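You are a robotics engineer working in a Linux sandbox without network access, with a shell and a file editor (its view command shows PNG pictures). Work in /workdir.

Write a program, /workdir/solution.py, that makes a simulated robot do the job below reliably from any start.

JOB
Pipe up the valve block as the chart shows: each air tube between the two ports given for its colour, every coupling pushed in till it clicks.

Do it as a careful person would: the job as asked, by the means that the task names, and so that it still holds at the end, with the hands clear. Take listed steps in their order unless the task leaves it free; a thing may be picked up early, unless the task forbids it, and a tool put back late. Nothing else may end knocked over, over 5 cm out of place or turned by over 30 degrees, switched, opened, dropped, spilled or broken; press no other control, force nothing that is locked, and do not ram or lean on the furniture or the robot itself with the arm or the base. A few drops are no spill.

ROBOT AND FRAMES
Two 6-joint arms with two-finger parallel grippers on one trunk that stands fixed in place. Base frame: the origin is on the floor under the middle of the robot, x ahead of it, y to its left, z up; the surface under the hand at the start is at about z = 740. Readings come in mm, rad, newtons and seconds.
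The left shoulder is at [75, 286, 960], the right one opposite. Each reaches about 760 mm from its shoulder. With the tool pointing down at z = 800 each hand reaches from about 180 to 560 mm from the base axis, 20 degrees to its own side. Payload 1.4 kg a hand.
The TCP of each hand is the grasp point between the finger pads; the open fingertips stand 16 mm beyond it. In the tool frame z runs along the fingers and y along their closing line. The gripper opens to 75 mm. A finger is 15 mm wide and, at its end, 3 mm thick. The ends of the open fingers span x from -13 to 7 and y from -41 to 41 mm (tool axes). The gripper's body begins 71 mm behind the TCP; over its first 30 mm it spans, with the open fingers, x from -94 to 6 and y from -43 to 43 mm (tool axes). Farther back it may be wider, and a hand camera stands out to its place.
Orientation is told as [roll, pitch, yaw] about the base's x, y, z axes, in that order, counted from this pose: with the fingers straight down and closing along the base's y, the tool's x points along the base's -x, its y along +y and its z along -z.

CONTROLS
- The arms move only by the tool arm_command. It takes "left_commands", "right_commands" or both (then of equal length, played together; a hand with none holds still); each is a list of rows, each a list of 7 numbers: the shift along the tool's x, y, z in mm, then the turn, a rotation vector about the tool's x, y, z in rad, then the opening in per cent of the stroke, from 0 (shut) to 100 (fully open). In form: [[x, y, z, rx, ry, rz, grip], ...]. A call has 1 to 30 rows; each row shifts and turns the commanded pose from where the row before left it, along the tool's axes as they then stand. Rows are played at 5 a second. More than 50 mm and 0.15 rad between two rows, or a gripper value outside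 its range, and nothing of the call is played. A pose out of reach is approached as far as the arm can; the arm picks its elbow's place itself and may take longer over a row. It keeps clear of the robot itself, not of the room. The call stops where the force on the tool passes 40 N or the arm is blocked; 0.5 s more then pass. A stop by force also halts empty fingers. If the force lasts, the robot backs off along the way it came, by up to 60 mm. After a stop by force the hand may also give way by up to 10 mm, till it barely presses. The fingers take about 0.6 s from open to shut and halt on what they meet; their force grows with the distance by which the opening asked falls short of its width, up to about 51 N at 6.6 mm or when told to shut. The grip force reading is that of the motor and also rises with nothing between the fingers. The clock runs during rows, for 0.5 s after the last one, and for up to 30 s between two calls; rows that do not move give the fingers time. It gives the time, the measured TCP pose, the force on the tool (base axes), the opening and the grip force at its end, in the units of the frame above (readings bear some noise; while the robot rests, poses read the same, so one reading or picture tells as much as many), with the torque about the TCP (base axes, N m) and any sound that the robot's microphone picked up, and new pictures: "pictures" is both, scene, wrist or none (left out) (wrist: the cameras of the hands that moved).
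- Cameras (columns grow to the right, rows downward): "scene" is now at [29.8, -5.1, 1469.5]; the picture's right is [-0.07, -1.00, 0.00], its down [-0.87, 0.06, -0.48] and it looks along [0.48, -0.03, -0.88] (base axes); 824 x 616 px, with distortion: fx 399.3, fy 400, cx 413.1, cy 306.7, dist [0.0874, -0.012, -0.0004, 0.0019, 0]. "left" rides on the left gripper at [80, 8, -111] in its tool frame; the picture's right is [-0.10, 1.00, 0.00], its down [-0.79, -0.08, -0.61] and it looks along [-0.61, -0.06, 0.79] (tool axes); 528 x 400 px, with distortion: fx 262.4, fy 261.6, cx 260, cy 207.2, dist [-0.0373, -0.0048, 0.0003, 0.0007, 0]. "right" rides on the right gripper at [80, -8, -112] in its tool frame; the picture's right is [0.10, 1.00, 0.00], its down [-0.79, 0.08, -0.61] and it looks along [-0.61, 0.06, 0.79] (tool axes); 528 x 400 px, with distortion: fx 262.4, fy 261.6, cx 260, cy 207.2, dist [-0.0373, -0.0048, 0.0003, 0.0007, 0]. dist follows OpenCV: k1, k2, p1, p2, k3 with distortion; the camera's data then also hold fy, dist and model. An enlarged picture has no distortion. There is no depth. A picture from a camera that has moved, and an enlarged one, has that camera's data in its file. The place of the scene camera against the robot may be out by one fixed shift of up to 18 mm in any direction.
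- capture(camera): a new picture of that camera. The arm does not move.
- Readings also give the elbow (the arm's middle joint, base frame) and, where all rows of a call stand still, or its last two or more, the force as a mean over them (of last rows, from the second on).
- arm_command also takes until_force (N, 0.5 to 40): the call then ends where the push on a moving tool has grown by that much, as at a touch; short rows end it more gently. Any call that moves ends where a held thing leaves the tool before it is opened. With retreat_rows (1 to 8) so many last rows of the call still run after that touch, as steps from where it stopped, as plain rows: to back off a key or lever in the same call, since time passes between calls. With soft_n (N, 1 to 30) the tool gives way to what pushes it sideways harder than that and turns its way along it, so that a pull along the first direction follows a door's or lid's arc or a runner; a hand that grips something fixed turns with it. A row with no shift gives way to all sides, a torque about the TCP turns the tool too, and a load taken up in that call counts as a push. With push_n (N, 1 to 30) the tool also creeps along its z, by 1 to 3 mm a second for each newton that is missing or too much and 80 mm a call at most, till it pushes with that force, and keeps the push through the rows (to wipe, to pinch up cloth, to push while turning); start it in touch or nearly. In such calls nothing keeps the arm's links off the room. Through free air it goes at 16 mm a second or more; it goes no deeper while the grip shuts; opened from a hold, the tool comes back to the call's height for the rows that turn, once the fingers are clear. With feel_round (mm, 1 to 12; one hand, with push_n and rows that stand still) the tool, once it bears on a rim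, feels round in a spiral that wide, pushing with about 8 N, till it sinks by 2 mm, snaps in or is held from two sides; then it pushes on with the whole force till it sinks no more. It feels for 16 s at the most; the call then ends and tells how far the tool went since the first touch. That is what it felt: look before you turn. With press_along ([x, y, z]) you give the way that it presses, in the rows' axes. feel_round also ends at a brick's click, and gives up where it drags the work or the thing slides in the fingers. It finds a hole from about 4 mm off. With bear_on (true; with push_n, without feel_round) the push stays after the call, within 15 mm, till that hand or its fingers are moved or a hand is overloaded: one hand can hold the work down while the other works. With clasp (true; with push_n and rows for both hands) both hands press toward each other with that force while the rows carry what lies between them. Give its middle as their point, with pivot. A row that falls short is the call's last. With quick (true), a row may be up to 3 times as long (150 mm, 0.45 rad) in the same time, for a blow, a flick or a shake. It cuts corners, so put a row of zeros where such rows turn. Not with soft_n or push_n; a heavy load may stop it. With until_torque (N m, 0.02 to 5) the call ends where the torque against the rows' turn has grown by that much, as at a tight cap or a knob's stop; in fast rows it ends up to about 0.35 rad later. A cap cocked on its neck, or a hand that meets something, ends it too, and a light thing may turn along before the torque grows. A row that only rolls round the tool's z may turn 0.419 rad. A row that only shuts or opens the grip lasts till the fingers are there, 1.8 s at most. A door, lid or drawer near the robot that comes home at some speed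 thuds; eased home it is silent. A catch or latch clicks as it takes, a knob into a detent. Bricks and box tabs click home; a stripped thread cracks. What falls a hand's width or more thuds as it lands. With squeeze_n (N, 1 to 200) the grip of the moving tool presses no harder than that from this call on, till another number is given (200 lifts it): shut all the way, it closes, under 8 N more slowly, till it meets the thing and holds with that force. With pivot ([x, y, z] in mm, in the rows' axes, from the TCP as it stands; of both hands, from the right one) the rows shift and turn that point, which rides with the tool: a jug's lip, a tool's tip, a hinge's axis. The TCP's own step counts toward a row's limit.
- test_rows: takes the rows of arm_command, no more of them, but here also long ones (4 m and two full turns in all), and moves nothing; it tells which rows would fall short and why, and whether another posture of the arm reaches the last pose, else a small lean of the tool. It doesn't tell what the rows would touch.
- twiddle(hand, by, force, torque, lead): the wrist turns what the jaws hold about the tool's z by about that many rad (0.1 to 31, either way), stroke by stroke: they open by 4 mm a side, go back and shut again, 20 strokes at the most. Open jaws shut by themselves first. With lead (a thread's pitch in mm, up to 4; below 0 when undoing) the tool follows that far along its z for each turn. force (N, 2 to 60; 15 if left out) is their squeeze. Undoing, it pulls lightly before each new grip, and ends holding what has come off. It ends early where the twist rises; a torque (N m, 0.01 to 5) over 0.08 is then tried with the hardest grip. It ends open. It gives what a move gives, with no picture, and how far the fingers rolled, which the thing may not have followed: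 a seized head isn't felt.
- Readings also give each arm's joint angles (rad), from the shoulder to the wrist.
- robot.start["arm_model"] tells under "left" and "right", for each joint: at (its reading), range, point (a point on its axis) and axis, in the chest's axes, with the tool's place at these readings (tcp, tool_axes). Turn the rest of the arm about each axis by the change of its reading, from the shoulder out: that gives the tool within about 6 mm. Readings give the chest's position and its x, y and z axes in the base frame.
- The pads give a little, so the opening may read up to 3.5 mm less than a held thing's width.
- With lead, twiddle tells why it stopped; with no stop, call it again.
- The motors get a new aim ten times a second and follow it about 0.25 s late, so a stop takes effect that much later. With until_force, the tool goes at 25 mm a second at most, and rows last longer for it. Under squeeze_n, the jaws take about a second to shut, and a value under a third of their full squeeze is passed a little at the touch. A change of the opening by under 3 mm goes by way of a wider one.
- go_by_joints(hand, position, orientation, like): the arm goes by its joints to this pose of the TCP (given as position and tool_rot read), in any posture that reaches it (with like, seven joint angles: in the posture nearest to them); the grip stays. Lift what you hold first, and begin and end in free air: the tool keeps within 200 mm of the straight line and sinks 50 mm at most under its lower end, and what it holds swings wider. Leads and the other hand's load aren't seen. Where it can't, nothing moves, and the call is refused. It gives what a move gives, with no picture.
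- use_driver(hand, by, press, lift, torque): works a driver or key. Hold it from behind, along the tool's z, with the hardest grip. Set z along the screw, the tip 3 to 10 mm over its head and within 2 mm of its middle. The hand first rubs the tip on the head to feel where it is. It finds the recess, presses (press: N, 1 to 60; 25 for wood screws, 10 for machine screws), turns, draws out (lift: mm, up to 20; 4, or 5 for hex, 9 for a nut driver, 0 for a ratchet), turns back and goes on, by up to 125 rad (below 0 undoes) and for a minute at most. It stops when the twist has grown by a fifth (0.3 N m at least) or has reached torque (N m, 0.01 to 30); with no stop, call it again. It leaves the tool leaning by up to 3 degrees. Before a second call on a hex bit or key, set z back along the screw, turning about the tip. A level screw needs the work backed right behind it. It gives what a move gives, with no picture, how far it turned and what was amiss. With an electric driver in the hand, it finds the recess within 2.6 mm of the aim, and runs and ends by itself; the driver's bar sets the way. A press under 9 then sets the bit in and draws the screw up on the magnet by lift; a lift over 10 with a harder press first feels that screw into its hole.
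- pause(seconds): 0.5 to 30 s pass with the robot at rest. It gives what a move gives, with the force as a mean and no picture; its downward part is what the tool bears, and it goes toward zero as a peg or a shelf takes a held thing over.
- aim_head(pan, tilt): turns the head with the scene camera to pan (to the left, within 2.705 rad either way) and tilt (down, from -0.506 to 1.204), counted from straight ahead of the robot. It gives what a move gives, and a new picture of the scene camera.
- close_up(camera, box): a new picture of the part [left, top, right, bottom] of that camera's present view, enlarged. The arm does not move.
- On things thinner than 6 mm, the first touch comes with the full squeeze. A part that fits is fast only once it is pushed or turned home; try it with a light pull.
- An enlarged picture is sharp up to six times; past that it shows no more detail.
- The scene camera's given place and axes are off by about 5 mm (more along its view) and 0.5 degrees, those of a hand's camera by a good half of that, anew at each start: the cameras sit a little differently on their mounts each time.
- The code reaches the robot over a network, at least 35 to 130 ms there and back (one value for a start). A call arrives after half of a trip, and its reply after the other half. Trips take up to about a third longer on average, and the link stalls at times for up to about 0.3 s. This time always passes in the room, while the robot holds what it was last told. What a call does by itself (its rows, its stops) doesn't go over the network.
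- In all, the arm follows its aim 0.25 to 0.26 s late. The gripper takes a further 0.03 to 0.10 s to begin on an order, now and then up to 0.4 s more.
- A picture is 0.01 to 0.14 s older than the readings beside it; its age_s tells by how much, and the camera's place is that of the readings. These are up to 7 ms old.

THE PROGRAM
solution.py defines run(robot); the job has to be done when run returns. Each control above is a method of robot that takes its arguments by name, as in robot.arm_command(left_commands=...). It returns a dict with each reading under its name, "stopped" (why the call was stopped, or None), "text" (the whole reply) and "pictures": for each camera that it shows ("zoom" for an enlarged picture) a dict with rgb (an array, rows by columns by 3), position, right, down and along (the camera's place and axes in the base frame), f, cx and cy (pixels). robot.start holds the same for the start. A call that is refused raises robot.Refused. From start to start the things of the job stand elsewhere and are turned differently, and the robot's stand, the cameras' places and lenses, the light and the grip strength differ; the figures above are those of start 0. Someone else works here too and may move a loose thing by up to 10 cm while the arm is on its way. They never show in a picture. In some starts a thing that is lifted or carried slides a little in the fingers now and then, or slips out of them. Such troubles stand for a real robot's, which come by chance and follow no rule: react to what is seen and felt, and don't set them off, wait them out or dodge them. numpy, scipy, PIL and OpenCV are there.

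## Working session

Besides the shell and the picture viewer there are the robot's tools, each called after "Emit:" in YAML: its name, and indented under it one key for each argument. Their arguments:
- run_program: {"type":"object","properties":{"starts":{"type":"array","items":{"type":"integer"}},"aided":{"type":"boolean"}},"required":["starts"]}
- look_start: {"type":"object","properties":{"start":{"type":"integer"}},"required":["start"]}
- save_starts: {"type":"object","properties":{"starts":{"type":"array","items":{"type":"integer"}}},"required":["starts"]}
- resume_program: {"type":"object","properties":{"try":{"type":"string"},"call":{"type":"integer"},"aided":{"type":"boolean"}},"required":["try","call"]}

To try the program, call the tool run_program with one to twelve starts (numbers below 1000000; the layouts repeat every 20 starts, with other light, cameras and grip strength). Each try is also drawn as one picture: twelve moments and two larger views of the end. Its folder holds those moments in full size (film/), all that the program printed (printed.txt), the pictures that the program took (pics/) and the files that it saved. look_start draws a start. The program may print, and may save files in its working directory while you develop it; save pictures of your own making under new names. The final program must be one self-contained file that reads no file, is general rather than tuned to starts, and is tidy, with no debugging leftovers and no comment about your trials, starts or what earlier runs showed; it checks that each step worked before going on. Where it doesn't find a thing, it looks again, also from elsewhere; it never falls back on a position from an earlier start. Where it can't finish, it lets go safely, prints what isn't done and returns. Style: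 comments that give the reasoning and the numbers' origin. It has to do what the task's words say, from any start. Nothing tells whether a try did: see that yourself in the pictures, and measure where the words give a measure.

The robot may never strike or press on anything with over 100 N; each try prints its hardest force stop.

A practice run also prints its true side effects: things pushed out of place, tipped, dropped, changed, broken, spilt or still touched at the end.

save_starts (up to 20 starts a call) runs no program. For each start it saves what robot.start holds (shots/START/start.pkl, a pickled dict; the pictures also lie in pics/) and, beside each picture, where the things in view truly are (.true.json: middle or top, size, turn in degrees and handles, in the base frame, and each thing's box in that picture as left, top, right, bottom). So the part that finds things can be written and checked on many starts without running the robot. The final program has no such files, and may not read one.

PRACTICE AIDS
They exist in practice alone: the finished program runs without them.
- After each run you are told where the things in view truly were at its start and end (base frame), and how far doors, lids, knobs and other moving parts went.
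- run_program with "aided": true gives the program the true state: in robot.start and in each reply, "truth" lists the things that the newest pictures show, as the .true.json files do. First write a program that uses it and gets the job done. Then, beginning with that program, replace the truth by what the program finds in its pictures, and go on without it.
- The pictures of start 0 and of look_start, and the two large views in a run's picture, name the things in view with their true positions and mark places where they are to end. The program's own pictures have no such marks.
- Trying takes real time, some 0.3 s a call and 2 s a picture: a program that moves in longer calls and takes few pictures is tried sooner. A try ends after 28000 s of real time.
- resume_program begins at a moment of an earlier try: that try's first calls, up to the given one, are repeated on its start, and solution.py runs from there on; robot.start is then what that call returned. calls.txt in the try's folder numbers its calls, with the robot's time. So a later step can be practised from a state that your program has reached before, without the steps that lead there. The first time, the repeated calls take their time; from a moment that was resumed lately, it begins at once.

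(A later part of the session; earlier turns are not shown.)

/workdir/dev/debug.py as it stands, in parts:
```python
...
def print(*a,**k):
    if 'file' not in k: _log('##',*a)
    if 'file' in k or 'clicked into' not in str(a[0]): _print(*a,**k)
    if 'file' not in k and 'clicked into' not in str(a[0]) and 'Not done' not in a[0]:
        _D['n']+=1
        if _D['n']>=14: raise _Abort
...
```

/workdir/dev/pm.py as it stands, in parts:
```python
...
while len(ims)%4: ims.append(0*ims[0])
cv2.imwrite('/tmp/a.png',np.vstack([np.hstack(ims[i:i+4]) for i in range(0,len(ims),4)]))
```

Emit:
run_program:
  starts: [20000,20101,20204,20306,20407,20510,20611,20712,20814,20917,21019,21103]

```text
start 20000: the program ran to its end; ended at 865 s after 689 calls; force stops 0; side effects: none; picture: runs/048_start20000/film.png
truly, at the start (base frame, mm): blue air tube middle [371.0, 210.0, 743.0]; blue coupling middle [306.0, 143.0, 747.0], turned 151.0 degrees; blue coupling middle [349.0, 118.0, 747.0], turned 151.0 degrees; black air tube middle [530.0, 374.0, 743.0]; black coupling middle [533.0, 280.0, 747.0], turned -162.0 degrees; black coupling middle [581.0, 296.0, 747.0], turned -162.0 degrees; yellow air tube middle [396.0, -322.0, 743.0]; yellow coupling middle [350.0, -237.0, 747.0], turned 3.0 degrees; yellow coupling middle [400.0, -234.0, 747.0], turned 3.0 degrees; green air tube middle [303.0, 332.0, 743.0]; green coupling middle [295.0, 238.0, 747.0], turned -169.0 degrees; green coupling middle [344.0, 247.0, 747.0], turned -169.0 degrees; red air tube middle [298.0, -394.0, 743.0]; red coupling middle [317.0, -302.0, 747.0], turned -27.0 degrees; red coupling middle [362.0, -324.0, 747.0], turned -27.0 degrees; orange air tube middle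 [453.0, -406.0, 743.0]
truly, at the end (base frame, mm): blue air tube middle [385.0, 92.0, 766.0]; blue coupling middle [473.0, 49.0, 782.0], turned -90.0 degrees; blue coupling middle [473.0, 136.0, 782.0], turned -91.0 degrees; black air tube middle [393.0, 91.0, 766.0]; black coupling middle [473.0, 11.0, 782.0], turned -90.0 degrees; black coupling middle [473.0, 174.0, 782.0], turned -91.0 degrees; yellow air tube middle [392.0, -109.0, 766.0]; yellow coupling middle [473.0, -27.0, 782.0], turned -90.0 degrees; yellow coupling middle [473.0, -182.0, 782.0], turned -90.0 degrees; green air tube middle [392.0, 12.0, 764.0]; green coupling middle [473.0, -65.0, 782.0], turned -90.0 degrees; green coupling middle [473.0, 90.0, 782.0], turned -90.0 degrees; red air tube middle [393.0, -185.0, 766.0]; red coupling middle [473.0, -103.0, 782.0], turned -90.0 degrees; red coupling middle [472.0, -266.0, 782.0], turned -89.0 degrees; orange air tube middle [385.0, -184.0, 766.0]
green: clicked into port 4
green: clicked into port C
yellow: the coupling sits badly in the fingers
putting down: the right arm stopped: stopped in row 1 (right hand): the held thing left the tool; the commanded pose is now the measured one
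yellow: clicked into port 3
yellow: clicked into port D
blue: clicked into port 1
blue: clicked into port B
orange: clicked into port 6
orange: clicked into port E
black: clicked into port 2
black: clicked into port A
red: clicked into port 5
red: clicked into port F

start 20101: the program ran to its end; ended at 766 s after 673 calls; force stops 0; side effects: none; picture: runs/048_start20101/film.png
truly, at the start (base frame, mm): blue air tube middle [449.0, 384.0, 743.0]; blue coupling middle [438.0, 290.0, 747.0], turned -172.0 degrees; blue coupling middle [487.0, 298.0, 747.0], turned -172.0 degrees; black air tube middle [624.0, 369.0, 743.0]; black coupling middle [625.0, 275.0, 747.0], turned -164.0 degrees; black coupling middle [673.0, 289.0, 747.0], turned -164.0 degrees; yellow air tube middle [461.0, -430.0, 743.0]; yellow coupling middle [431.0, -340.0, 747.0], turned 3.0 degrees; yellow coupling middle [481.0, -338.0, 747.0], turned 3.0 degrees; green air tube middle [381.0, 263.0, 743.0]; green coupling middle [374.0, 169.0, 747.0], turned -169.0 degrees; green coupling middle [423.0, 179.0, 747.0], turned -169.0 degrees; red air tube middle [324.0, -298.0, 743.0]; red coupling middle [323.0, -204.0, 747.0], turned -14.0 degrees; red coupling middle [372.0, -217.0, 747.0], turned -14.0 degrees; orange air tube middle [605.0, -384.0, 743.0]
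truly, at the end (base frame, mm): blue air tube middle [385.0, 143.0, 766.0]; blue coupling middle [473.0, 99.0, 781.0], turned -91.0 degrees; blue coupling middle [473.0, 186.0, 782.0], turned -91.0 degrees; black air tube middle [393.0, 141.0, 766.0]; black coupling middle [473.0, 61.0, 782.0], turned -90.0 degrees; black coupling middle [473.0, 224.0, 782.0], turned -90.0 degrees; yellow air tube middle [393.0, -54.0, 772.0]; yellow coupling middle [473.0, 23.0, 782.0], turned -89.0 degrees; yellow coupling middle [473.0, -132.0, 782.0], turned -90.0 degrees; green air tube middle [392.0, 62.0, 764.0]; green coupling middle [473.0, -15.0, 782.0], turned -91.0 degrees; green coupling middle [473.0, 140.0, 782.0], turned -90.0 degrees; red air tube middle [393.0, -134.0, 766.0]; red coupling middle [473.0, -53.0, 782.0], turned -90.0 degrees; red coupling middle [473.0, -216.0, 782.0], turned -90.0 degrees; orange air tube middle [385.0, -134.0, 766.0]
green: clicked into port 4
green: clicked into port C
yellow: clicked into port 3
yellow: clicked into port D
blue: clicked into port 1
blue: clicked into port B
orange: clicked into port 6
orange: clicked into port E
black: clicked into port 2
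black: clicked into port A
red: clicked into port 5
red: clicked into port F

start 20204: the program ran to its end; ended at 823 s after 691 calls; force stops 0; side effects: none; picture: runs/048_start20204/film.png
truly, at the start (base frame, mm): blue air tube middle [541.0, 354.0, 743.0]; blue coupling middle [486.0, 282.0, 747.0], turned 151.0 degrees; black air tube middle [610.0, 405.0, 743.0]; black coupling middle [564.0, 323.0, 747.0], turned 167.0 degrees; black coupling middle [613.0, 312.0, 747.0], turned 167.0 degrees; yellow air tube middle [509.0, -338.0, 743.0]; yellow coupling middle [469.0, -253.0, 747.0], turned 10.0 degrees; yellow coupling middle [518.0, -244.0, 747.0], turned 10.0 degrees; green air tube middle [435.0, 409.0, 743.0]; green coupling middle [370.0, 341.0, 747.0], turned 152.0 degrees; green coupling middle [414.0, 318.0, 747.0], turned 152.0 degrees; red air tube middle [434.0, -246.0, 743.0]; red coupling middle [424.0, -155.0, 747.0], turned -6.0 degrees; red coupling middle [474.0, -159.0, 747.0], turned -6.0 degrees; orange air tube middle [582.0, -359.0, 743.0]; orange coupling middle [595.0, -266.0, 747.0], turned -24.0 degrees
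truly, at the end (base frame, mm): blue air tube middle [435.0, 136.0, 767.0]; blue coupling middle [523.0, 99.0, 782.0], turned -90.0 degrees; blue coupling middle [523.0, 186.0, 782.0], turned -91.0 degrees; black air tube middle [442.0, 141.0, 771.0]; black coupling middle [523.0, 61.0, 782.0], turned -91.0 degrees; black coupling middle [523.0, 224.0, 782.0], turned -91.0 degrees; yellow air tube middle [441.0, -52.0, 768.0]; yellow coupling middle [523.0, 23.0, 782.0], turned -89.0 degrees; yellow coupling middle [523.0, -132.0, 782.0], turned -90.0 degrees; green air tube middle [443.0, 61.0, 769.0]; green coupling middle [523.0, -15.0, 782.0], turned -91.0 degrees; green coupling middle [523.0, 140.0, 782.0], turned -89.0 degrees; red air tube middle [442.0, -131.0, 768.0]; red coupling middle [523.0, -53.0, 782.0], turned -90.0 degrees; red coupling middle [523.0, -216.0, 782.0], turned -90.0 degrees; orange air tube middle [434.0, -136.0, 770.0]
green: clicked into port 4
green: clicked into port C
yellow: clicked into port 3
yellow: clicked into port D
blue: clicked into port 1
blue: clicked into port B
orange: clicked into port E
orange: clicked into port 6
black: clicked into port 2
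black: clicked into port A
red: clicked into port 5
red: clicked into port F

start 20306: the program ran to its end; ended at 783 s after 674 calls; force stops 0; side effects: none; picture: runs/048_start20306/film.png
truly, at the start (base frame, mm): blue air tube middle [461.0, 304.0, 743.0]; blue coupling middle [435.0, 213.0, 747.0], turned 180.0 degrees; blue coupling middle [485.0, 213.0, 747.0], turned 179.0 degrees; black air tube middle [530.0, 375.0, 743.0]; black coupling middle [547.0, 282.0, 747.0], turned -154.0 degrees; black coupling middle [592.0, 305.0, 747.0], turned -154.0 degrees; yellow air tube middle [408.0, -334.0, 743.0]; yellow coupling middle [411.0, -244.0, 747.0], turned -19.0 degrees; yellow coupling middle [459.0, -260.0, 747.0], turned -19.0 degrees; green air tube middle [359.0, 232.0, 743.0]; green coupling middle [301.0, 158.0, 747.0], turned 157.0 degrees; green coupling middle [347.0, 139.0, 747.0], turned 157.0 degrees; red air tube middle [359.0, -449.0, 743.0]; red coupling middle [317.0, -365.0, 747.0], turned 12.0 degrees; red coupling middle [365.0, -355.0, 747.0], turned 12.0 degrees; orange air tube middle [479.0, -465.0, 743.0]
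truly, at the end (base frame, mm): blue air tube middle [384.0, 92.0, 769.0]; blue coupling middle [473.0, 49.0, 782.0], turned -90.0 degrees; blue coupling middle [473.0, 136.0, 782.0], turned -90.0 degrees; black air tube middle [392.0, 91.0, 768.0]; black coupling middle [473.0, 11.0, 782.0], turned -91.0 degrees; black coupling middle [473.0, 174.0, 782.0], turned -90.0 degrees; yellow air tube middle [394.0, -100.0, 765.0]; yellow coupling middle [473.0, -27.0, 782.0], turned -89.0 degrees; yellow coupling middle [472.0, -182.0, 781.0], turned -89.0 degrees; green air tube middle [392.0, 9.0, 767.0]; green coupling middle [473.0, -65.0, 782.0], turned -91.0 degrees; green coupling middle [473.0, 90.0, 782.0], turned -90.0 degrees; red air tube middle [393.0, -184.0, 765.0]; red coupling middle [473.0, -103.0, 782.0], turned -90.0 degrees; red coupling middle [472.0, -266.0, 782.0], turned -90.0 degrees; orange air tube middle [384.0, -185.0, 767.0]
green: clicked into port 4
green: clicked into port C
yellow: clicked into port 3
yellow: clicked into port D
blue: clicked into port 1
blue: clicked into port B
orange: clicked into port 6
orange: clicked into port E
black: clicked into port 2
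black: clicked into port A
red: clicked into port 5
red: clicked into port F

start 20407: the program ran to its end; ended at 811 s after 674 calls; force stops 0; side effects: none; picture: runs/048_start20407/film.png
truly, at the start (base frame, mm): blue air tube middle [415.0, 210.0, 743.0]; blue coupling middle [363.0, 131.0, 747.0], turned 162.0 degrees; blue coupling middle [410.0, 116.0, 747.0], turned 162.0 degrees; black air tube middle [577.0, 316.0, 743.0]; black coupling middle [586.0, 222.0, 747.0], turned -159.0 degrees; black coupling middle [632.0, 240.0, 747.0], turned -159.0 degrees; yellow air tube middle [320.0, -351.0, 743.0]; yellow coupling middle [336.0, -259.0, 747.0], turned -26.0 degrees; yellow coupling middle [381.0, -280.0, 747.0], turned -26.0 degrees; green air tube middle [429.0, 298.0, 745.0]; green coupling middle [467.0, 212.0, 747.0], turned -141.0 degrees; green coupling middle [505.0, 244.0, 747.0], turned -141.0 degrees; red air tube middle [426.0, -456.0, 743.0]; red coupling middle [411.0, -363.0, 747.0], turned -6.0 degrees; red coupling middle [461.0, -368.0, 747.0], turned -6.0 degrees; orange air tube middle [529.0, -467.0, 743.0]
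truly, at the end (base frame, mm): blue air tube middle [384.0, 93.0, 769.0]; blue coupling middle [473.0, 49.0, 782.0], turned -90.0 degrees; blue coupling middle [473.0, 136.0, 782.0], turned -90.0 degrees; black air tube middle [392.0, 94.0, 774.0]; black coupling middle [473.0, 11.0, 782.0], turned -90.0 degrees; black coupling middle [473.0, 174.0, 782.0], turned -90.0 degrees; yellow air tube middle [390.0, -103.0, 770.0]; yellow coupling middle [473.0, -27.0, 782.0], turned -90.0 degrees; yellow coupling middle [473.0, -182.0, 782.0], turned -90.0 degrees; green air tube middle [391.0, 11.0, 769.0]; green coupling middle [473.0, -65.0, 782.0], turned -90.0 degrees; green coupling middle [473.0, 90.0, 782.0], turned -90.0 degrees; red air tube middle [392.0, -184.0, 770.0]; red coupling middle [473.0, -103.0, 782.0], turned -89.0 degrees; red coupling middle [473.0, -266.0, 783.0], turned -91.0 degrees; orange air tube middle [384.0, -184.0, 771.0]
green: clicked into port 4
green: clicked into port C
yellow: clicked into port 3
yellow: clicked into port D
blue: clicked into port 1
blue: clicked into port B
orange: clicked into port 6
orange: clicked into port E
black: clicked into port 2
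black: clicked into port A
red: clicked into port 5
red: clicked into port F

start 20510: the program ran to its end; ended at 869 s after 701 calls; force stops 0; side effects: none; picture: runs/048_start20510/film.png
truly, at the start (base frame, mm): blue air tube middle [479.0, 356.0, 744.0]; blue coupling middle [426.0, 282.0, 747.0], turned 156.0 degrees; blue coupling middle [471.0, 261.0, 747.0], turned 156.0 degrees; black air tube middle [591.0, 481.0, 743.0]; black coupling middle [527.0, 412.0, 747.0], turned 153.0 degrees; black coupling middle [572.0, 390.0, 747.0], turned 153.0 degrees; yellow air tube middle [481.0, -337.0, 743.0]; yellow coupling middle [428.0, -259.0, 747.0], turned 19.0 degrees; yellow coupling middle [476.0, -243.0, 747.0], turned 19.0 degrees; green air tube middle [414.0, 502.0, 743.0]; green coupling middle [403.0, 408.0, 747.0], turned -171.0 degrees; green coupling middle [452.0, 416.0, 747.0], turned -171.0 degrees; red air tube middle [327.0, -325.0, 743.0]; red coupling middle [337.0, -232.0, 747.0], turned -21.0 degrees; red coupling middle [383.0, -250.0, 747.0], turned -21.0 degrees; orange air tube middle [582.0, -338.0, 743.0]
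truly, at the end (base frame, mm): blue air tube middle [385.0, 188.0, 768.0]; blue coupling middle [473.0, 149.0, 782.0], turned -90.0 degrees; blue coupling middle [473.0, 236.0, 782.0], turned -91.0 degrees; black air tube middle [393.0, 190.0, 766.0]; black coupling middle [473.0, 111.0, 782.0], turned -90.0 degrees; black coupling middle [473.0, 274.0, 782.0], turned -91.0 degrees; yellow air tube middle [391.0, -3.0, 767.0]; yellow coupling middle [473.0, 73.0, 782.0], turned -90.0 degrees; yellow coupling middle [473.0, -82.0, 782.0], turned -90.0 degrees; green air tube middle [392.0, 112.0, 765.0]; green coupling middle [473.0, 35.0, 782.0], turned -91.0 degrees; green coupling middle [473.0, 190.0, 782.0], turned -90.0 degrees; red air tube middle [393.0, -84.0, 767.0]; red coupling middle [473.0, -3.0, 782.0], turned -90.0 degrees; red coupling middle [473.0, -166.0, 782.0], turned -90.0 degrees; orange air tube middle [384.0, -85.0, 767.0]
green: clicked into port 4
green: clicked into port C
yellow: clicked into port 3
yellow: clicked into port D
blue: clicked into port 1
blue: clicked into port B
orange: clicked into port 6
orange: clicked into port E
black: clicked into port 2
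black: clicked into port A
red: clicked into port 5
red: clicked into port F

start 20611: the program ran to its end; ended at 862 s after 700 calls; force stops 0; side effects: none; picture: runs/048_start20611/film.png
truly, at the start (base frame, mm): blue air tube middle [436.0, 263.0, 743.0]; blue coupling middle [400.0, 172.0, 747.0], turned -173.0 degrees; blue coupling middle [449.0, 177.0, 747.0], turned -173.0 degrees; black air tube middle [649.0, 407.0, 743.0]; black coupling middle [580.0, 343.0, 747.0], turned 149.0 degrees; black coupling middle [623.0, 317.0, 747.0], turned 149.0 degrees; yellow air tube middle [404.0, -294.0, 743.0]; yellow coupling middle [378.0, -203.0, 747.0], turned -30.0 degrees; yellow coupling middle [421.0, -228.0, 747.0], turned -30.0 degrees; green air tube middle [405.0, 335.0, 743.0]; green coupling middle [352.0, 258.0, 747.0], turned 162.0 degrees; green coupling middle [400.0, 242.0, 747.0], turned 162.0 degrees; red air tube middle [401.0, -414.0, 743.0]; red coupling middle [347.0, -338.0, 747.0], turned 20.0 degrees; red coupling middle [394.0, -320.0, 747.0], turned 20.0 degrees; orange air tube middle [530.0, -357.0, 743.0]
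truly, at the end (base frame, mm): blue air tube middle [438.0, 157.0, 763.0]; blue coupling middle [523.0, 99.0, 782.0], turned -90.0 degrees; blue coupling middle [523.0, 186.0, 782.0], turned -91.0 degrees; black air tube middle [442.0, 141.0, 770.0]; black coupling middle [523.0, 61.0, 782.0], turned -90.0 degrees; black coupling middle [523.0, 224.0, 782.0], turned -90.0 degrees; yellow air tube middle [446.0, -68.0, 765.0]; yellow coupling middle [523.0, 23.0, 782.0], turned -90.0 degrees; yellow coupling middle [522.0, -132.0, 781.0], turned -90.0 degrees; green air tube middle [442.0, 61.0, 766.0]; green coupling middle [523.0, -15.0, 782.0], turned -90.0 degrees; green coupling middle [523.0, 140.0, 782.0], turned -90.0 degrees; red air tube middle [443.0, -134.0, 765.0]; red coupling middle [523.0, -53.0, 782.0], turned -90.0 degrees; red coupling middle [523.0, -216.0, 782.0], turned -89.0 degrees; orange air tube middle [435.0, -134.0, 766.0]
green: clicked into port 4
green: clicked into port C
yellow: clicked into port 3
yellow: clicked into port D
blue: clicked into port 1
blue: clicked into port B
orange: clicked into port 6
orange: clicked into port E
black: clicked into port 2
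black: clicked into port A
red: clicked into port 5
red: clicked into port F

start 20712: the program ran to its end; ended at 803 s after 685 calls; force stops 0; side effects: none; picture: runs/048_start20712/film.png
truly, at the start (base frame, mm): blue air tube middle [428.0, 261.0, 743.0]; blue coupling middle [385.0, 176.0, 747.0], turned 170.0 degrees; blue coupling middle [434.0, 167.0, 747.0], turned 166.0 degrees; black air tube middle [497.0, 321.0, 743.0]; black coupling middle [468.0, 231.0, 747.0], turned 178.0 degrees; black coupling middle [522.0, 230.0, 747.0], turned -179.0 degrees; yellow air tube middle [433.0, -399.0, 743.0]; yellow coupling middle [435.0, -305.0, 747.0], turned -17.0 degrees; yellow coupling middle [483.0, -320.0, 747.0], turned -17.0 degrees; green air tube middle [400.0, 364.0, 743.0]; green coupling middle [337.0, 294.0, 747.0], turned 154.0 degrees; green coupling middle [382.0, 272.0, 747.0], turned 154.0 degrees; red air tube middle [373.0, -480.0, 743.0]; red coupling middle [345.0, -390.0, 747.0], turned 2.0 degrees; red coupling middle [395.0, -388.0, 747.0], turned 1.0 degrees; orange air tube middle [546.0, -466.0, 743.0]
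truly, at the end (base frame, mm): blue air tube middle [385.0, 92.0, 766.0]; blue coupling middle [473.0, 49.0, 782.0], turned -90.0 degrees; blue coupling middle [473.0, 136.0, 782.0], turned -90.0 degrees; black air tube middle [393.0, 91.0, 766.0]; black coupling middle [473.0, 11.0, 782.0], turned -90.0 degrees; black coupling middle [473.0, 174.0, 782.0], turned -90.0 degrees; yellow air tube middle [391.0, -104.0, 767.0]; yellow coupling middle [473.0, -27.0, 782.0], turned -89.0 degrees; yellow coupling middle [473.0, -182.0, 782.0], turned -90.0 degrees; green air tube middle [392.0, 12.0, 764.0]; green coupling middle [473.0, -65.0, 782.0], turned -90.0 degrees; green coupling middle [473.0, 90.0, 782.0], turned -90.0 degrees; red air tube middle [392.0, -184.0, 767.0]; red coupling middle [473.0, -103.0, 782.0], turned -90.0 degrees; red coupling middle [473.0, -266.0, 782.0], turned -90.0 degrees; orange air tube middle [384.0, -184.0, 767.0]
green: clicked into port 4
green: clicked into port C
yellow: clicked into port 3
yellow: clicked into port D
blue: clicked into port 1
blue: clicked into port B
orange: clicked into port 6
orange: clicked into port E
black: clicked into port 2
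black: clicked into port A
red: clicked into port 5
red: clicked into port F

start 20814: the program ran to its end; ended at 839 s after 694 calls; force stops 0; side effects: none; picture: runs/048_start20814/film.png
truly, at the start (base frame, mm): blue air tube middle [384.0, 370.0, 743.0]; blue coupling middle [367.0, 278.0, 747.0], turned -175.0 degrees; blue coupling middle [417.0, 282.0, 747.0], turned -175.0 degrees; black air tube middle [595.0, 442.0, 743.0]; black coupling middle [556.0, 356.0, 747.0], turned 171.0 degrees; yellow air tube middle [370.0, -225.0, 743.0]; yellow coupling middle [357.0, -132.0, 747.0], turned -8.0 degrees; yellow coupling middle [407.0, -138.0, 747.0], turned -8.0 degrees; green air tube middle [463.0, 426.0, 743.0]; green coupling middle [453.0, 333.0, 747.0], turned -170.0 degrees; green coupling middle [502.0, 341.0, 747.0], turned -170.0 degrees; red air tube middle [436.0, -325.0, 743.0]; red coupling middle [404.0, -237.0, 747.0], turned 5.0 degrees; red coupling middle [454.0, -232.0, 747.0], turned 5.0 degrees; orange air tube middle [552.0, -343.0, 743.0]; orange coupling middle [510.0, -258.0, 747.0], turned 11.0 degrees
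truly, at the end (base frame, mm): blue air tube middle [385.0, 193.0, 766.0]; blue coupling middle [473.0, 149.0, 782.0], turned -90.0 degrees; blue coupling middle [473.0, 236.0, 782.0], turned -90.0 degrees; black air tube middle [393.0, 191.0, 766.0]; black coupling middle [473.0, 111.0, 782.0], turned -90.0 degrees; black coupling middle [473.0, 274.0, 782.0], turned -90.0 degrees; yellow air tube middle [391.0, -3.0, 767.0]; yellow coupling middle [473.0, 73.0, 782.0], turned -89.0 degrees; yellow coupling middle [473.0, -82.0, 782.0], turned -90.0 degrees; green air tube middle [392.0, 112.0, 765.0]; green coupling middle [473.0, 35.0, 782.0], turned -91.0 degrees; green coupling middle [472.0, 190.0, 782.0], turned -89.0 degrees; red air tube middle [393.0, -90.0, 779.0]; red coupling middle [473.0, -166.0, 781.0], turned 92.0 degrees; red coupling middle [473.0, -3.0, 782.0], turned -90.0 degrees; orange air tube middle [385.0, -84.0, 766.0]
green: clicked into port 4
green: clicked into port C
yellow: clicked into port 3
yellow: clicked into port D
blue: clicked into port 1
blue: clicked into port B
orange: clicked into port 6
orange: clicked into port E
black: clicked into port 2
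black: clicked into port A
red: clicked into port 5
red: clicked into port F

start 20917: the program ran to its end; ended at 843 s after 684 calls; force stops 0; side effects: none; picture: runs/048_start20917/film.png
truly, at the start (base frame, mm): blue air tube middle [485.0, 377.0, 745.0]; blue coupling middle [478.0, 285.0, 747.0], turned -171.0 degrees; blue coupling middle [526.0, 290.0, 747.0], turned -166.0 degrees; black air tube middle [647.0, 403.0, 743.0]; black coupling middle [596.0, 324.0, 747.0], turned 163.0 degrees; yellow air tube middle [451.0, -285.0, 743.0]; yellow coupling middle [426.0, -190.0, 747.0], turned -21.0 degrees; yellow coupling middle [472.0, -208.0, 747.0], turned -21.0 degrees; green air tube middle [426.0, 369.0, 743.0]; green coupling middle [378.0, 289.0, 747.0], turned 165.0 degrees; green coupling middle [422.0, 277.0, 747.0], turned 163.0 degrees; red air tube middle [421.0, -396.0, 743.0]; red coupling middle [382.0, -311.0, 747.0], turned 10.0 degrees; red coupling middle [431.0, -302.0, 747.0], turned 10.0 degrees; orange air tube middle [583.0, -426.0, 743.0]; orange coupling middle [558.0, -335.0, 747.0], turned 0.0 degrees
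truly, at the end (base frame, mm): blue air tube middle [435.0, 142.0, 765.0]; blue coupling middle [523.0, 99.0, 782.0], turned -90.0 degrees; blue coupling middle [523.0, 186.0, 782.0], turned -90.0 degrees; black air tube middle [443.0, 141.0, 765.0]; black coupling middle [523.0, 61.0, 782.0], turned -91.0 degrees; black coupling middle [523.0, 224.0, 782.0], turned -90.0 degrees; yellow air tube middle [444.0, -64.0, 764.0]; yellow coupling middle [523.0, 23.0, 782.0], turned -90.0 degrees; yellow coupling middle [523.0, -132.0, 781.0], turned -90.0 degrees; green air tube middle [442.0, 62.0, 764.0]; green coupling middle [523.0, -15.0, 782.0], turned -91.0 degrees; green coupling middle [523.0, 140.0, 782.0], turned -90.0 degrees; red air tube middle [443.0, -135.0, 763.0]; red coupling middle [523.0, -53.0, 781.0], turned -90.0 degrees; red coupling middle [522.0, -216.0, 782.0], turned -89.0 degrees; orange air tube middle [435.0, -134.0, 764.0]
green: clicked into port 4
green: clicked into port C
yellow: clicked into port 3
yellow: clicked into port D
blue: clicked into port 1
blue: clicked into port B
orange: clicked into port 6
orange: clicked into port E
black: clicked into port 2
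black: clicked into port A
red: clicked into port 5
red: clicked into port F

start 21019: the program ran to its end; ended at 859 s after 704 calls; force stops 0; side effects: none; picture: runs/048_start21019/film.png
truly, at the start (base frame, mm): blue air tube middle [437.0, 277.0, 743.0]; blue coupling middle [421.0, 180.0, 747.0], turned -160.0 degrees; blue coupling middle [467.0, 197.0, 747.0], turned -160.0 degrees; black air tube middle [546.0, 379.0, 743.0]; black coupling middle [515.0, 291.0, 747.0], turned 176.0 degrees; black coupling middle [564.0, 287.0, 747.0], turned 176.0 degrees; yellow air tube middle [456.0, -406.0, 743.0]; yellow coupling middle [419.0, -320.0, 747.0], turned 8.0 degrees; yellow coupling middle [468.0, -313.0, 747.0], turned 8.0 degrees; green air tube middle [392.0, 422.0, 743.0]; green coupling middle [364.0, 333.0, 747.0], turned 179.0 degrees; green coupling middle [414.0, 331.0, 747.0], turned 179.0 degrees; red air tube middle [276.0, -359.0, 743.0]; red coupling middle [310.0, -271.0, 747.0], turned -36.0 degrees; red coupling middle [350.0, -301.0, 747.0], turned -36.0 degrees; orange air tube middle [727.0, -333.0, 743.0]
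truly, at the end (base frame, mm): blue air tube middle [388.0, 159.0, 768.0]; blue coupling middle [473.0, 99.0, 782.0], turned -90.0 degrees; blue coupling middle [473.0, 186.0, 782.0], turned -90.0 degrees; black air tube middle [394.0, 142.0, 765.0]; black coupling middle [473.0, 61.0, 782.0], turned -90.0 degrees; black coupling middle [473.0, 224.0, 782.0], turned -90.0 degrees; yellow air tube middle [392.0, -56.0, 767.0]; yellow coupling middle [473.0, 23.0, 782.0], turned -90.0 degrees; yellow coupling middle [473.0, -132.0, 782.0], turned -90.0 degrees; green air tube middle [393.0, 62.0, 764.0]; green coupling middle [473.0, -15.0, 782.0], turned -90.0 degrees; green coupling middle [473.0, 140.0, 782.0], turned -90.0 degrees; red air tube middle [397.0, -137.0, 764.0]; red coupling middle [473.0, -53.0, 782.0], turned -96.0 degrees; red coupling middle [472.0, -216.0, 783.0], turned -91.0 degrees; orange air tube middle [392.0, -137.0, 794.0]
green: clicked into port 4
green: clicked into port C
yellow: clicked into port 3
yellow: clicked into port D
blue: clicked into port 1
blue: clicked into port B
orange: clicked into port 6
orange: clicked into port E
black: clicked into port 2
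black: clicked into port A
red: clicked into port 5
red: clicked into port F

start 21103: the program ran to its end; ended at 780 s after 666 calls; force stops 0; side effects: none; picture: runs/048_start21103/film.png
truly, at the start (base frame, mm): blue air tube middle [402.0, 244.0, 743.0]; blue coupling middle [328.0, 186.0, 747.0], turned 143.0 degrees; blue coupling middle [368.0, 156.0, 747.0], turned 143.0 degrees; black air tube middle [569.0, 298.0, 743.0]; yellow air tube middle [404.0, -338.0, 743.0]; yellow coupling middle [375.0, -247.0, 747.0], turned -32.0 degrees; yellow coupling middle [418.0, -273.0, 747.0], turned -32.0 degrees; green air tube middle [370.0, 339.0, 743.0]; green coupling middle [295.0, 283.0, 747.0], turned 142.0 degrees; green coupling middle [335.0, 253.0, 747.0], turned 142.0 degrees; red air tube middle [379.0, -463.0, 743.0]; red coupling middle [345.0, -375.0, 747.0], turned 6.0 degrees; red coupling middle [394.0, -370.0, 747.0], turned 7.0 degrees; orange air tube middle [653.0, -343.0, 743.0]; orange coupling middle [635.0, -250.0, 747.0], turned -5.0 degrees; orange coupling middle [685.0, -254.0, 747.0], turned -5.0 degrees
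truly, at the end (base frame, mm): blue air tube middle [385.0, 92.0, 766.0]; blue coupling middle [473.0, 49.0, 782.0], turned -90.0 degrees; blue coupling middle [473.0, 136.0, 782.0], turned -91.0 degrees; black air tube middle [393.0, 91.0, 766.0]; black coupling middle [473.0, 11.0, 782.0], turned -90.0 degrees; black coupling middle [473.0, 174.0, 782.0], turned -90.0 degrees; yellow air tube middle [396.0, -119.0, 765.0]; yellow coupling middle [473.0, -27.0, 782.0], turned -90.0 degrees; yellow coupling middle [472.0, -182.0, 782.0], turned -91.0 degrees; green air tube middle [392.0, 12.0, 764.0]; green coupling middle [473.0, -65.0, 782.0], turned -91.0 degrees; green coupling middle [473.0, 90.0, 782.0], turned -90.0 degrees; red air tube middle [392.0, -184.0, 769.0]; red coupling middle [473.0, -103.0, 782.0], turned -90.0 degrees; red coupling middle [473.0, -266.0, 782.0], turned -90.0 degrees; orange air tube middle [386.0, -185.0, 768.0]
green: clicked into port 4
green: clicked into port C
yellow: clicked into port 3
yellow: clicked into port D
blue: clicked into port 1
blue: clicked into port B
orange: clicked into port 6
orange: clicked into port E
black: clicked into port 2
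black: clicked into port A
red: clicked into port 5
red: clicked into port F
```

```bash
cd /workdir; cat > /tmp/m.py <<'E'
import glob,cv2,numpy as np,sys
rows=[]
for r in sorted(glob.glob('runs/%s_*'%sys.argv[1])):
    f=sorted(glob.glob(r+'/pics/*_zoom.png'),key=lambda p:int(p.split('/')[-1].split('_')[0]))[-1]
    im=cv2.imread(f); h,w=im.shape[:2]
    print(f,im.shape)
    im=cv2.resize(im,(760,int(h*760/w)),interpolation=cv2.INTER_AREA)
    c=np.zeros((230,760,3),np.uint8); hh=min(230,im.shape[0]); o=(im.shape[0]-hh)//2; c[:hh]=im[o:o+hh]
    cv2.putText(c,r.split('start')[-1],(4,20),0,0.7,(0,255,255),2)
    rows.append(c)
if len(rows)%2: rows.append(rows[0]*0)
cv2.imwrite('/tmp/a.png',np.vstack([np.hstack(rows[i:i+2]) for i in range(0,len(rows),2)]))
E
python /tmp/m.py 048; ls runs/048_start21019/film
```

```text
runs/048_start20000/pics/742_zoom.png (613, 824, 3)
runs/048_start20101/pics/725_zoom.png (613, 824, 3)
runs/048_start20204/pics/745_zoom.png (613, 824, 3)
runs/048_start20306/pics/727_zoom.png (613, 824, 3)
runs/048_start20407/pics/726_zoom.png (613, 824, 3)
runs/048_start20510/pics/754_zoom.png (613, 824, 3)
runs/048_start20611/pics/753_zoom.png (613, 824, 3)
runs/048_start20712/pics/738_zoom.png (613, 824, 3)
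runs/048_start20814/pics/746_zoom.png (613, 824, 3)
runs/048_start20917/pics/738_zoom.png (613, 824, 3)
runs/048_start21019/pics/756_zoom.png (613, 824, 3)
runs/048_start21103/pics/718_zoom.png (613, 824, 3)
00_0s.png
01_35s.png
02_74s.png
03_97s.png
04_140s.png
05_201s.png
06_284s.png
07_395s.png
08_545s.png
09_643s.png
10_751s.png
11_859s.png
```

View /tmp/a.png

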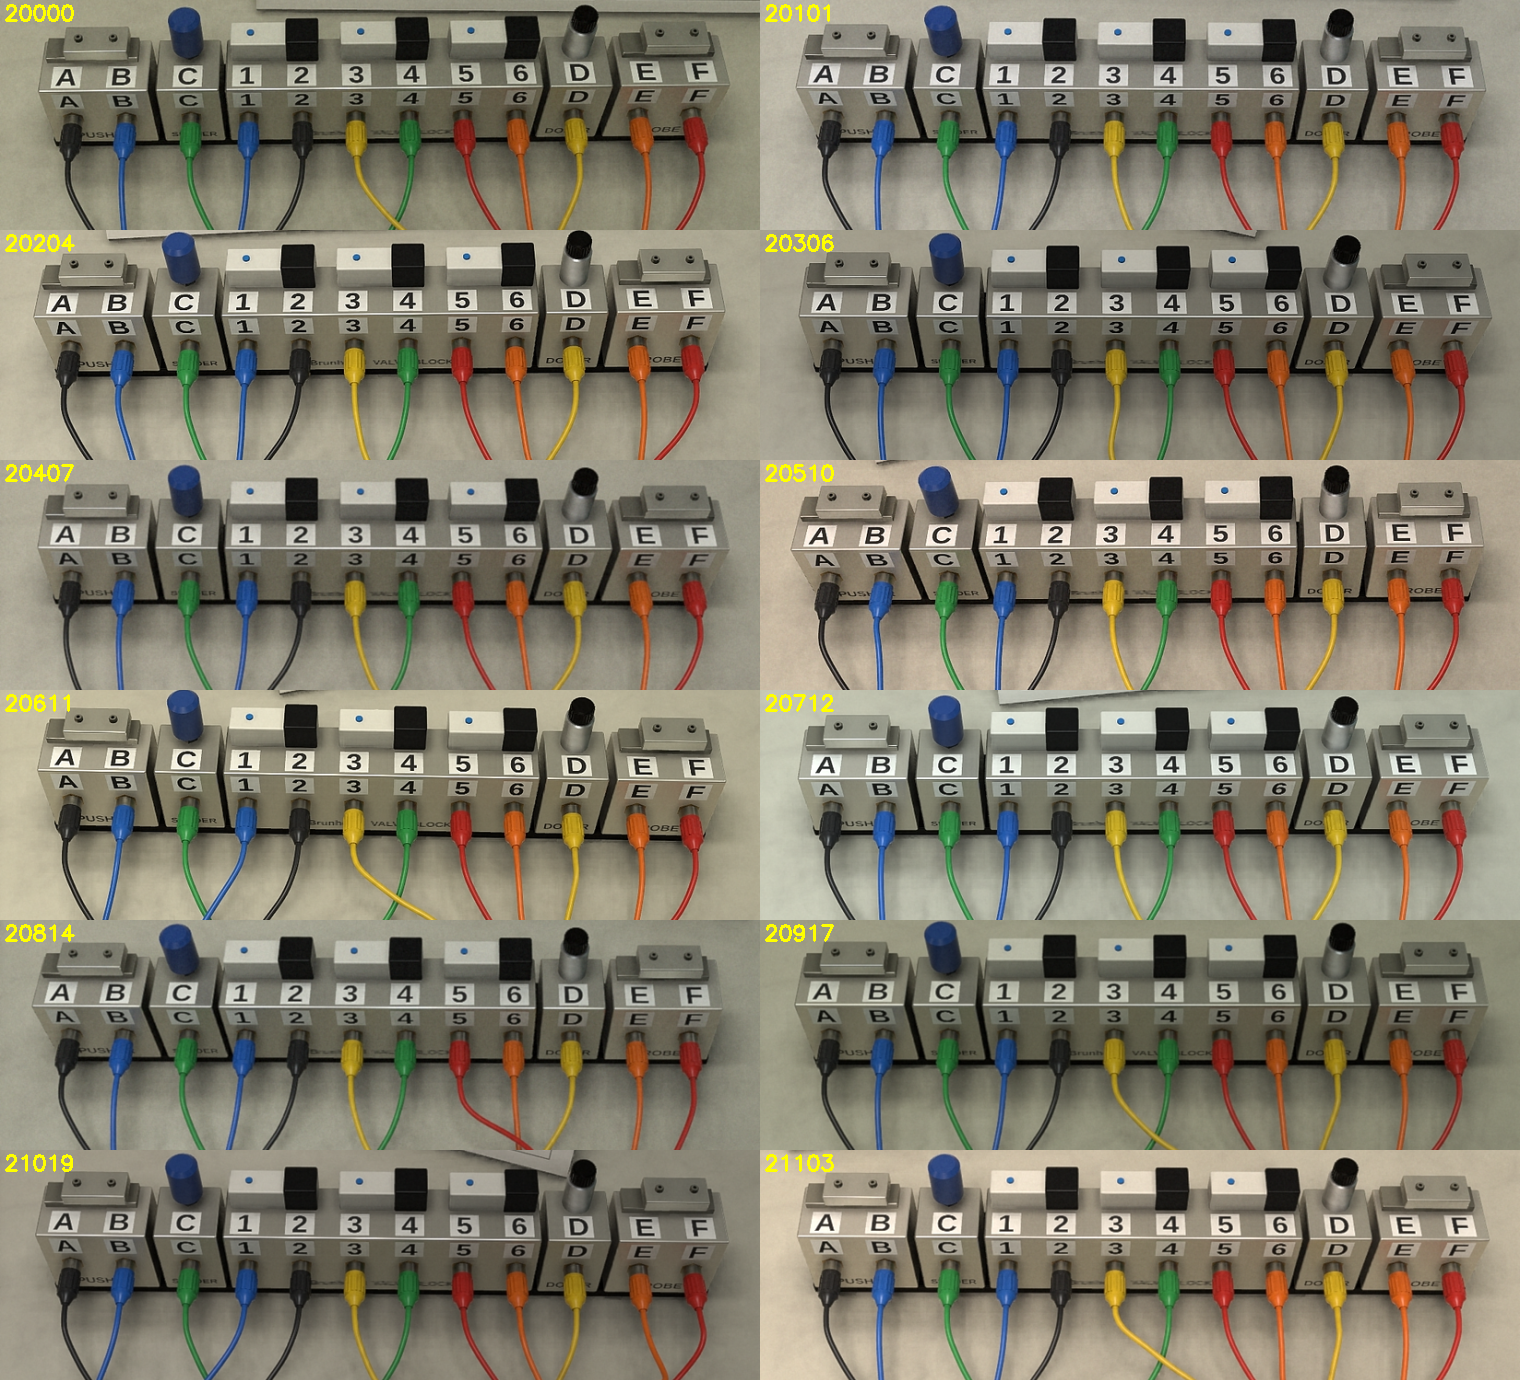

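View /workdir/runs/048_start21019/film.png

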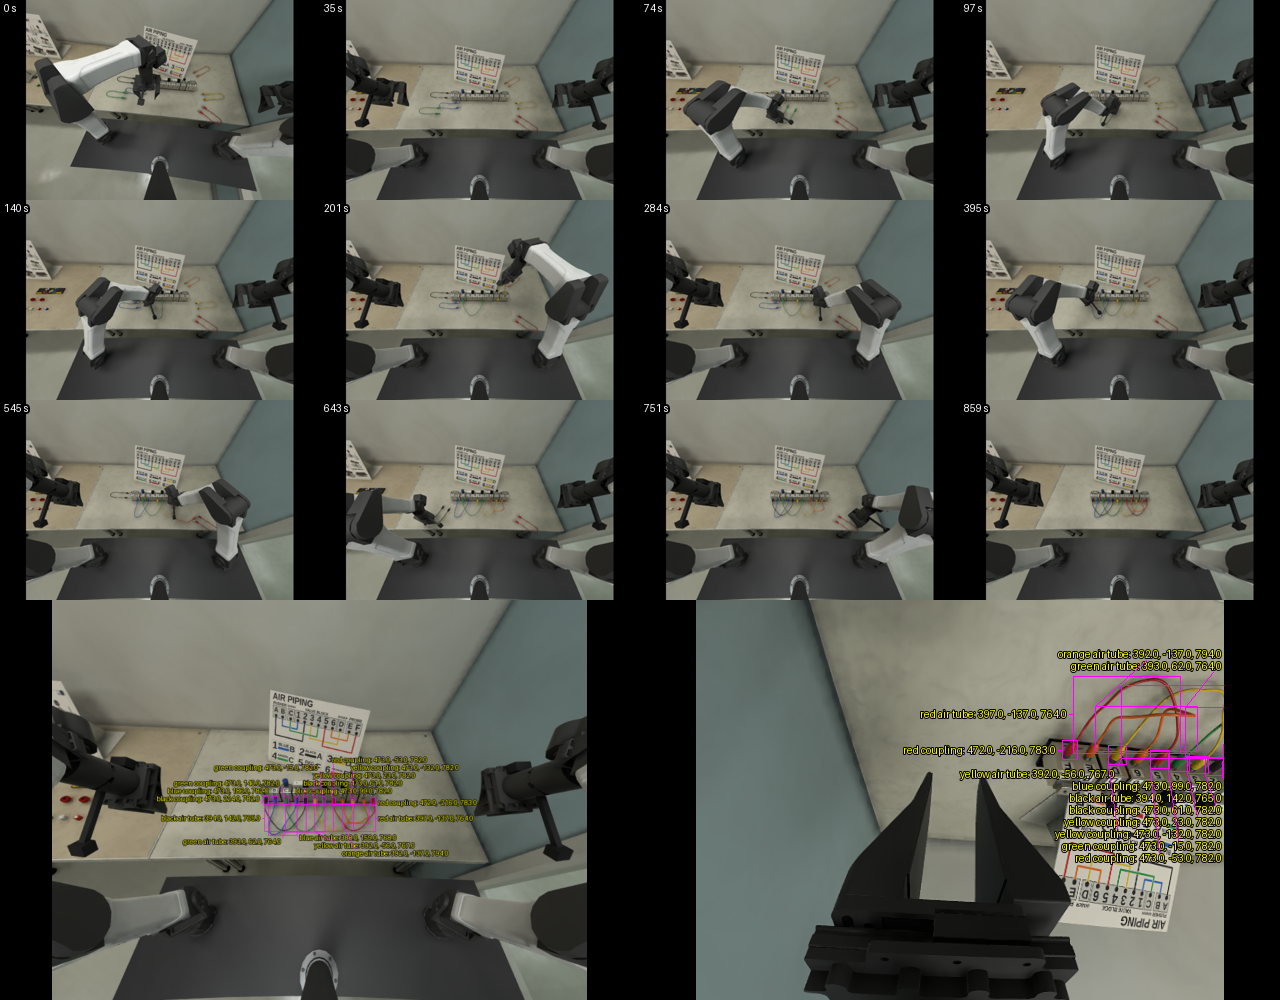

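```bash
cd /workdir; R=runs/048_start20000; ls $R; grep -n -i -E "left the tool|thud|heard" $R/calls.txt | cut -c1-260 | head -30; sed -n 1,3p $R/calls.txt | cut -c1-300; grep -il thud runs/048_*/calls.txt
```

```text
calls.txt
film
film.png
pics
printed.txt
solution.py
1 3.6 s arm_command
2 6.7 s arm_command
3 7.9 s aim_head
```

```bash
cd /workdir; R=runs/048_start20000; cat > /tmp/n.py <<'E'
import glob,json,sys,cv2,numpy as np
R=sys.argv[1]; a,b=int(sys.argv[2]),int(sys.argv[3])
fs=[f for f in sorted(glob.glob(R+'/pics/*_zoom.png')) if a<=int(f.split('/')[-1].split('_')[0])<=b]
T=[]
for f in fs:
    im=cv2.imread(f); im=cv2.resize(im,(300,225),interpolation=cv2.INTER_AREA)
    cv2.putText(im,f.split('/')[-1][:3],(4,20),0,0.7,(0,255,255),2); T.append(im)
while len(T)%5: T.append(T[0]*0)
cv2.imwrite('/tmp/a.png',np.vstack([np.hstack(T[i:i+5]) for i in range(0,len(T),5)]))
E
python /tmp/n.py $R 175 262
```

```text
(no output)
```

View /tmp/a.png

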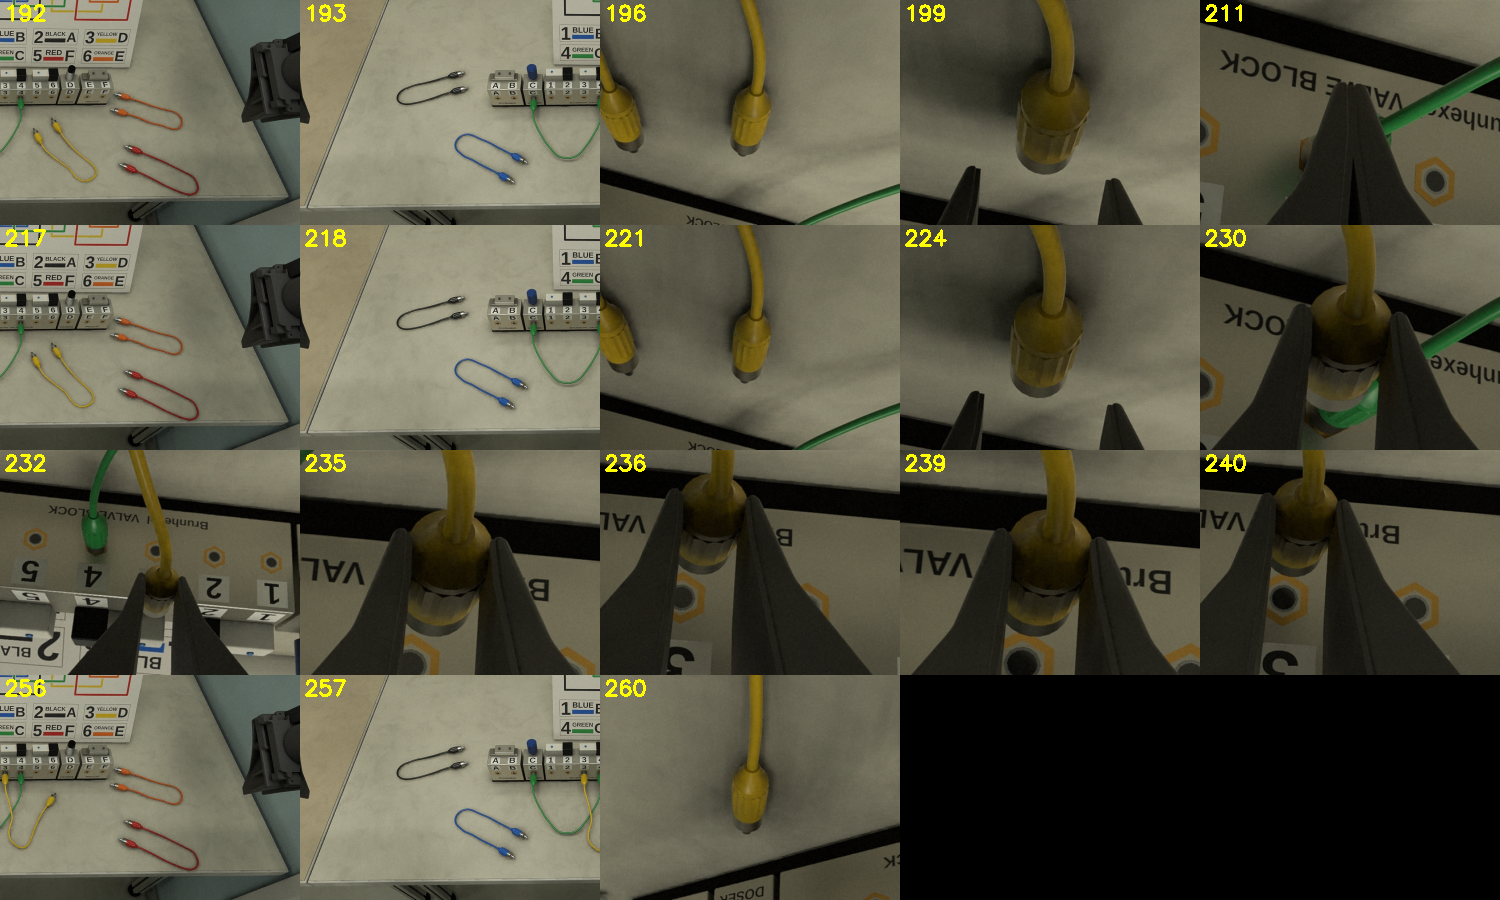

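```bash
cd /workdir; cmp solution.py runs/048_start21103/solution.py && echo same; grep -c "clicked into" runs/048_*/printed.txt; grep -h -v "clicked into" runs/048_*/printed.txt; grep -nE "^(import|from) " solution.py; tail -12 solution.py
```

```text
same
runs/048_start20000/printed.txt:12
runs/048_start20101/printed.txt:12
runs/048_start20204/printed.txt:12
runs/048_start20306/printed.txt:12
runs/048_start20407/printed.txt:12
runs/048_start20510/printed.txt:12
runs/048_start20611/printed.txt:12
runs/048_start20712/printed.txt:12
runs/048_start20814/printed.txt:12
runs/048_start20917/printed.txt:12
runs/048_start21019/printed.txt:12
runs/048_start21103/printed.txt:12
yellow: the coupling sits badly in the fingers
putting down: the right arm stopped: stopped in row 1 (right hand): the held thing left the tool; the commanded pose is now the measured one
15:from collections import Counter, namedtuple
16:from contextlib import suppress
17:from itertools import combinations, product
19:import cv2
20:import numpy as np
21:from scipy.optimize import least_squares
22:from scipy.sparse.csgraph import dijkstra
23:from scipy.spatial import cKDTree
24:from scipy.spatial.transform import Rotation


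def run(robot):
    job = Job(robot)
    try:
        job.work()
    except (Setback, robot.Refused) as reason:
        print(f"Not done: {reason}.")
        job.clear_hands()
    for colour in job.bench.wanted:
        for port in job.bench.free_ports(colour):
            print(f"Not done: the {colour} tube is not home in port {PORT_NAMES[port]}.")
```

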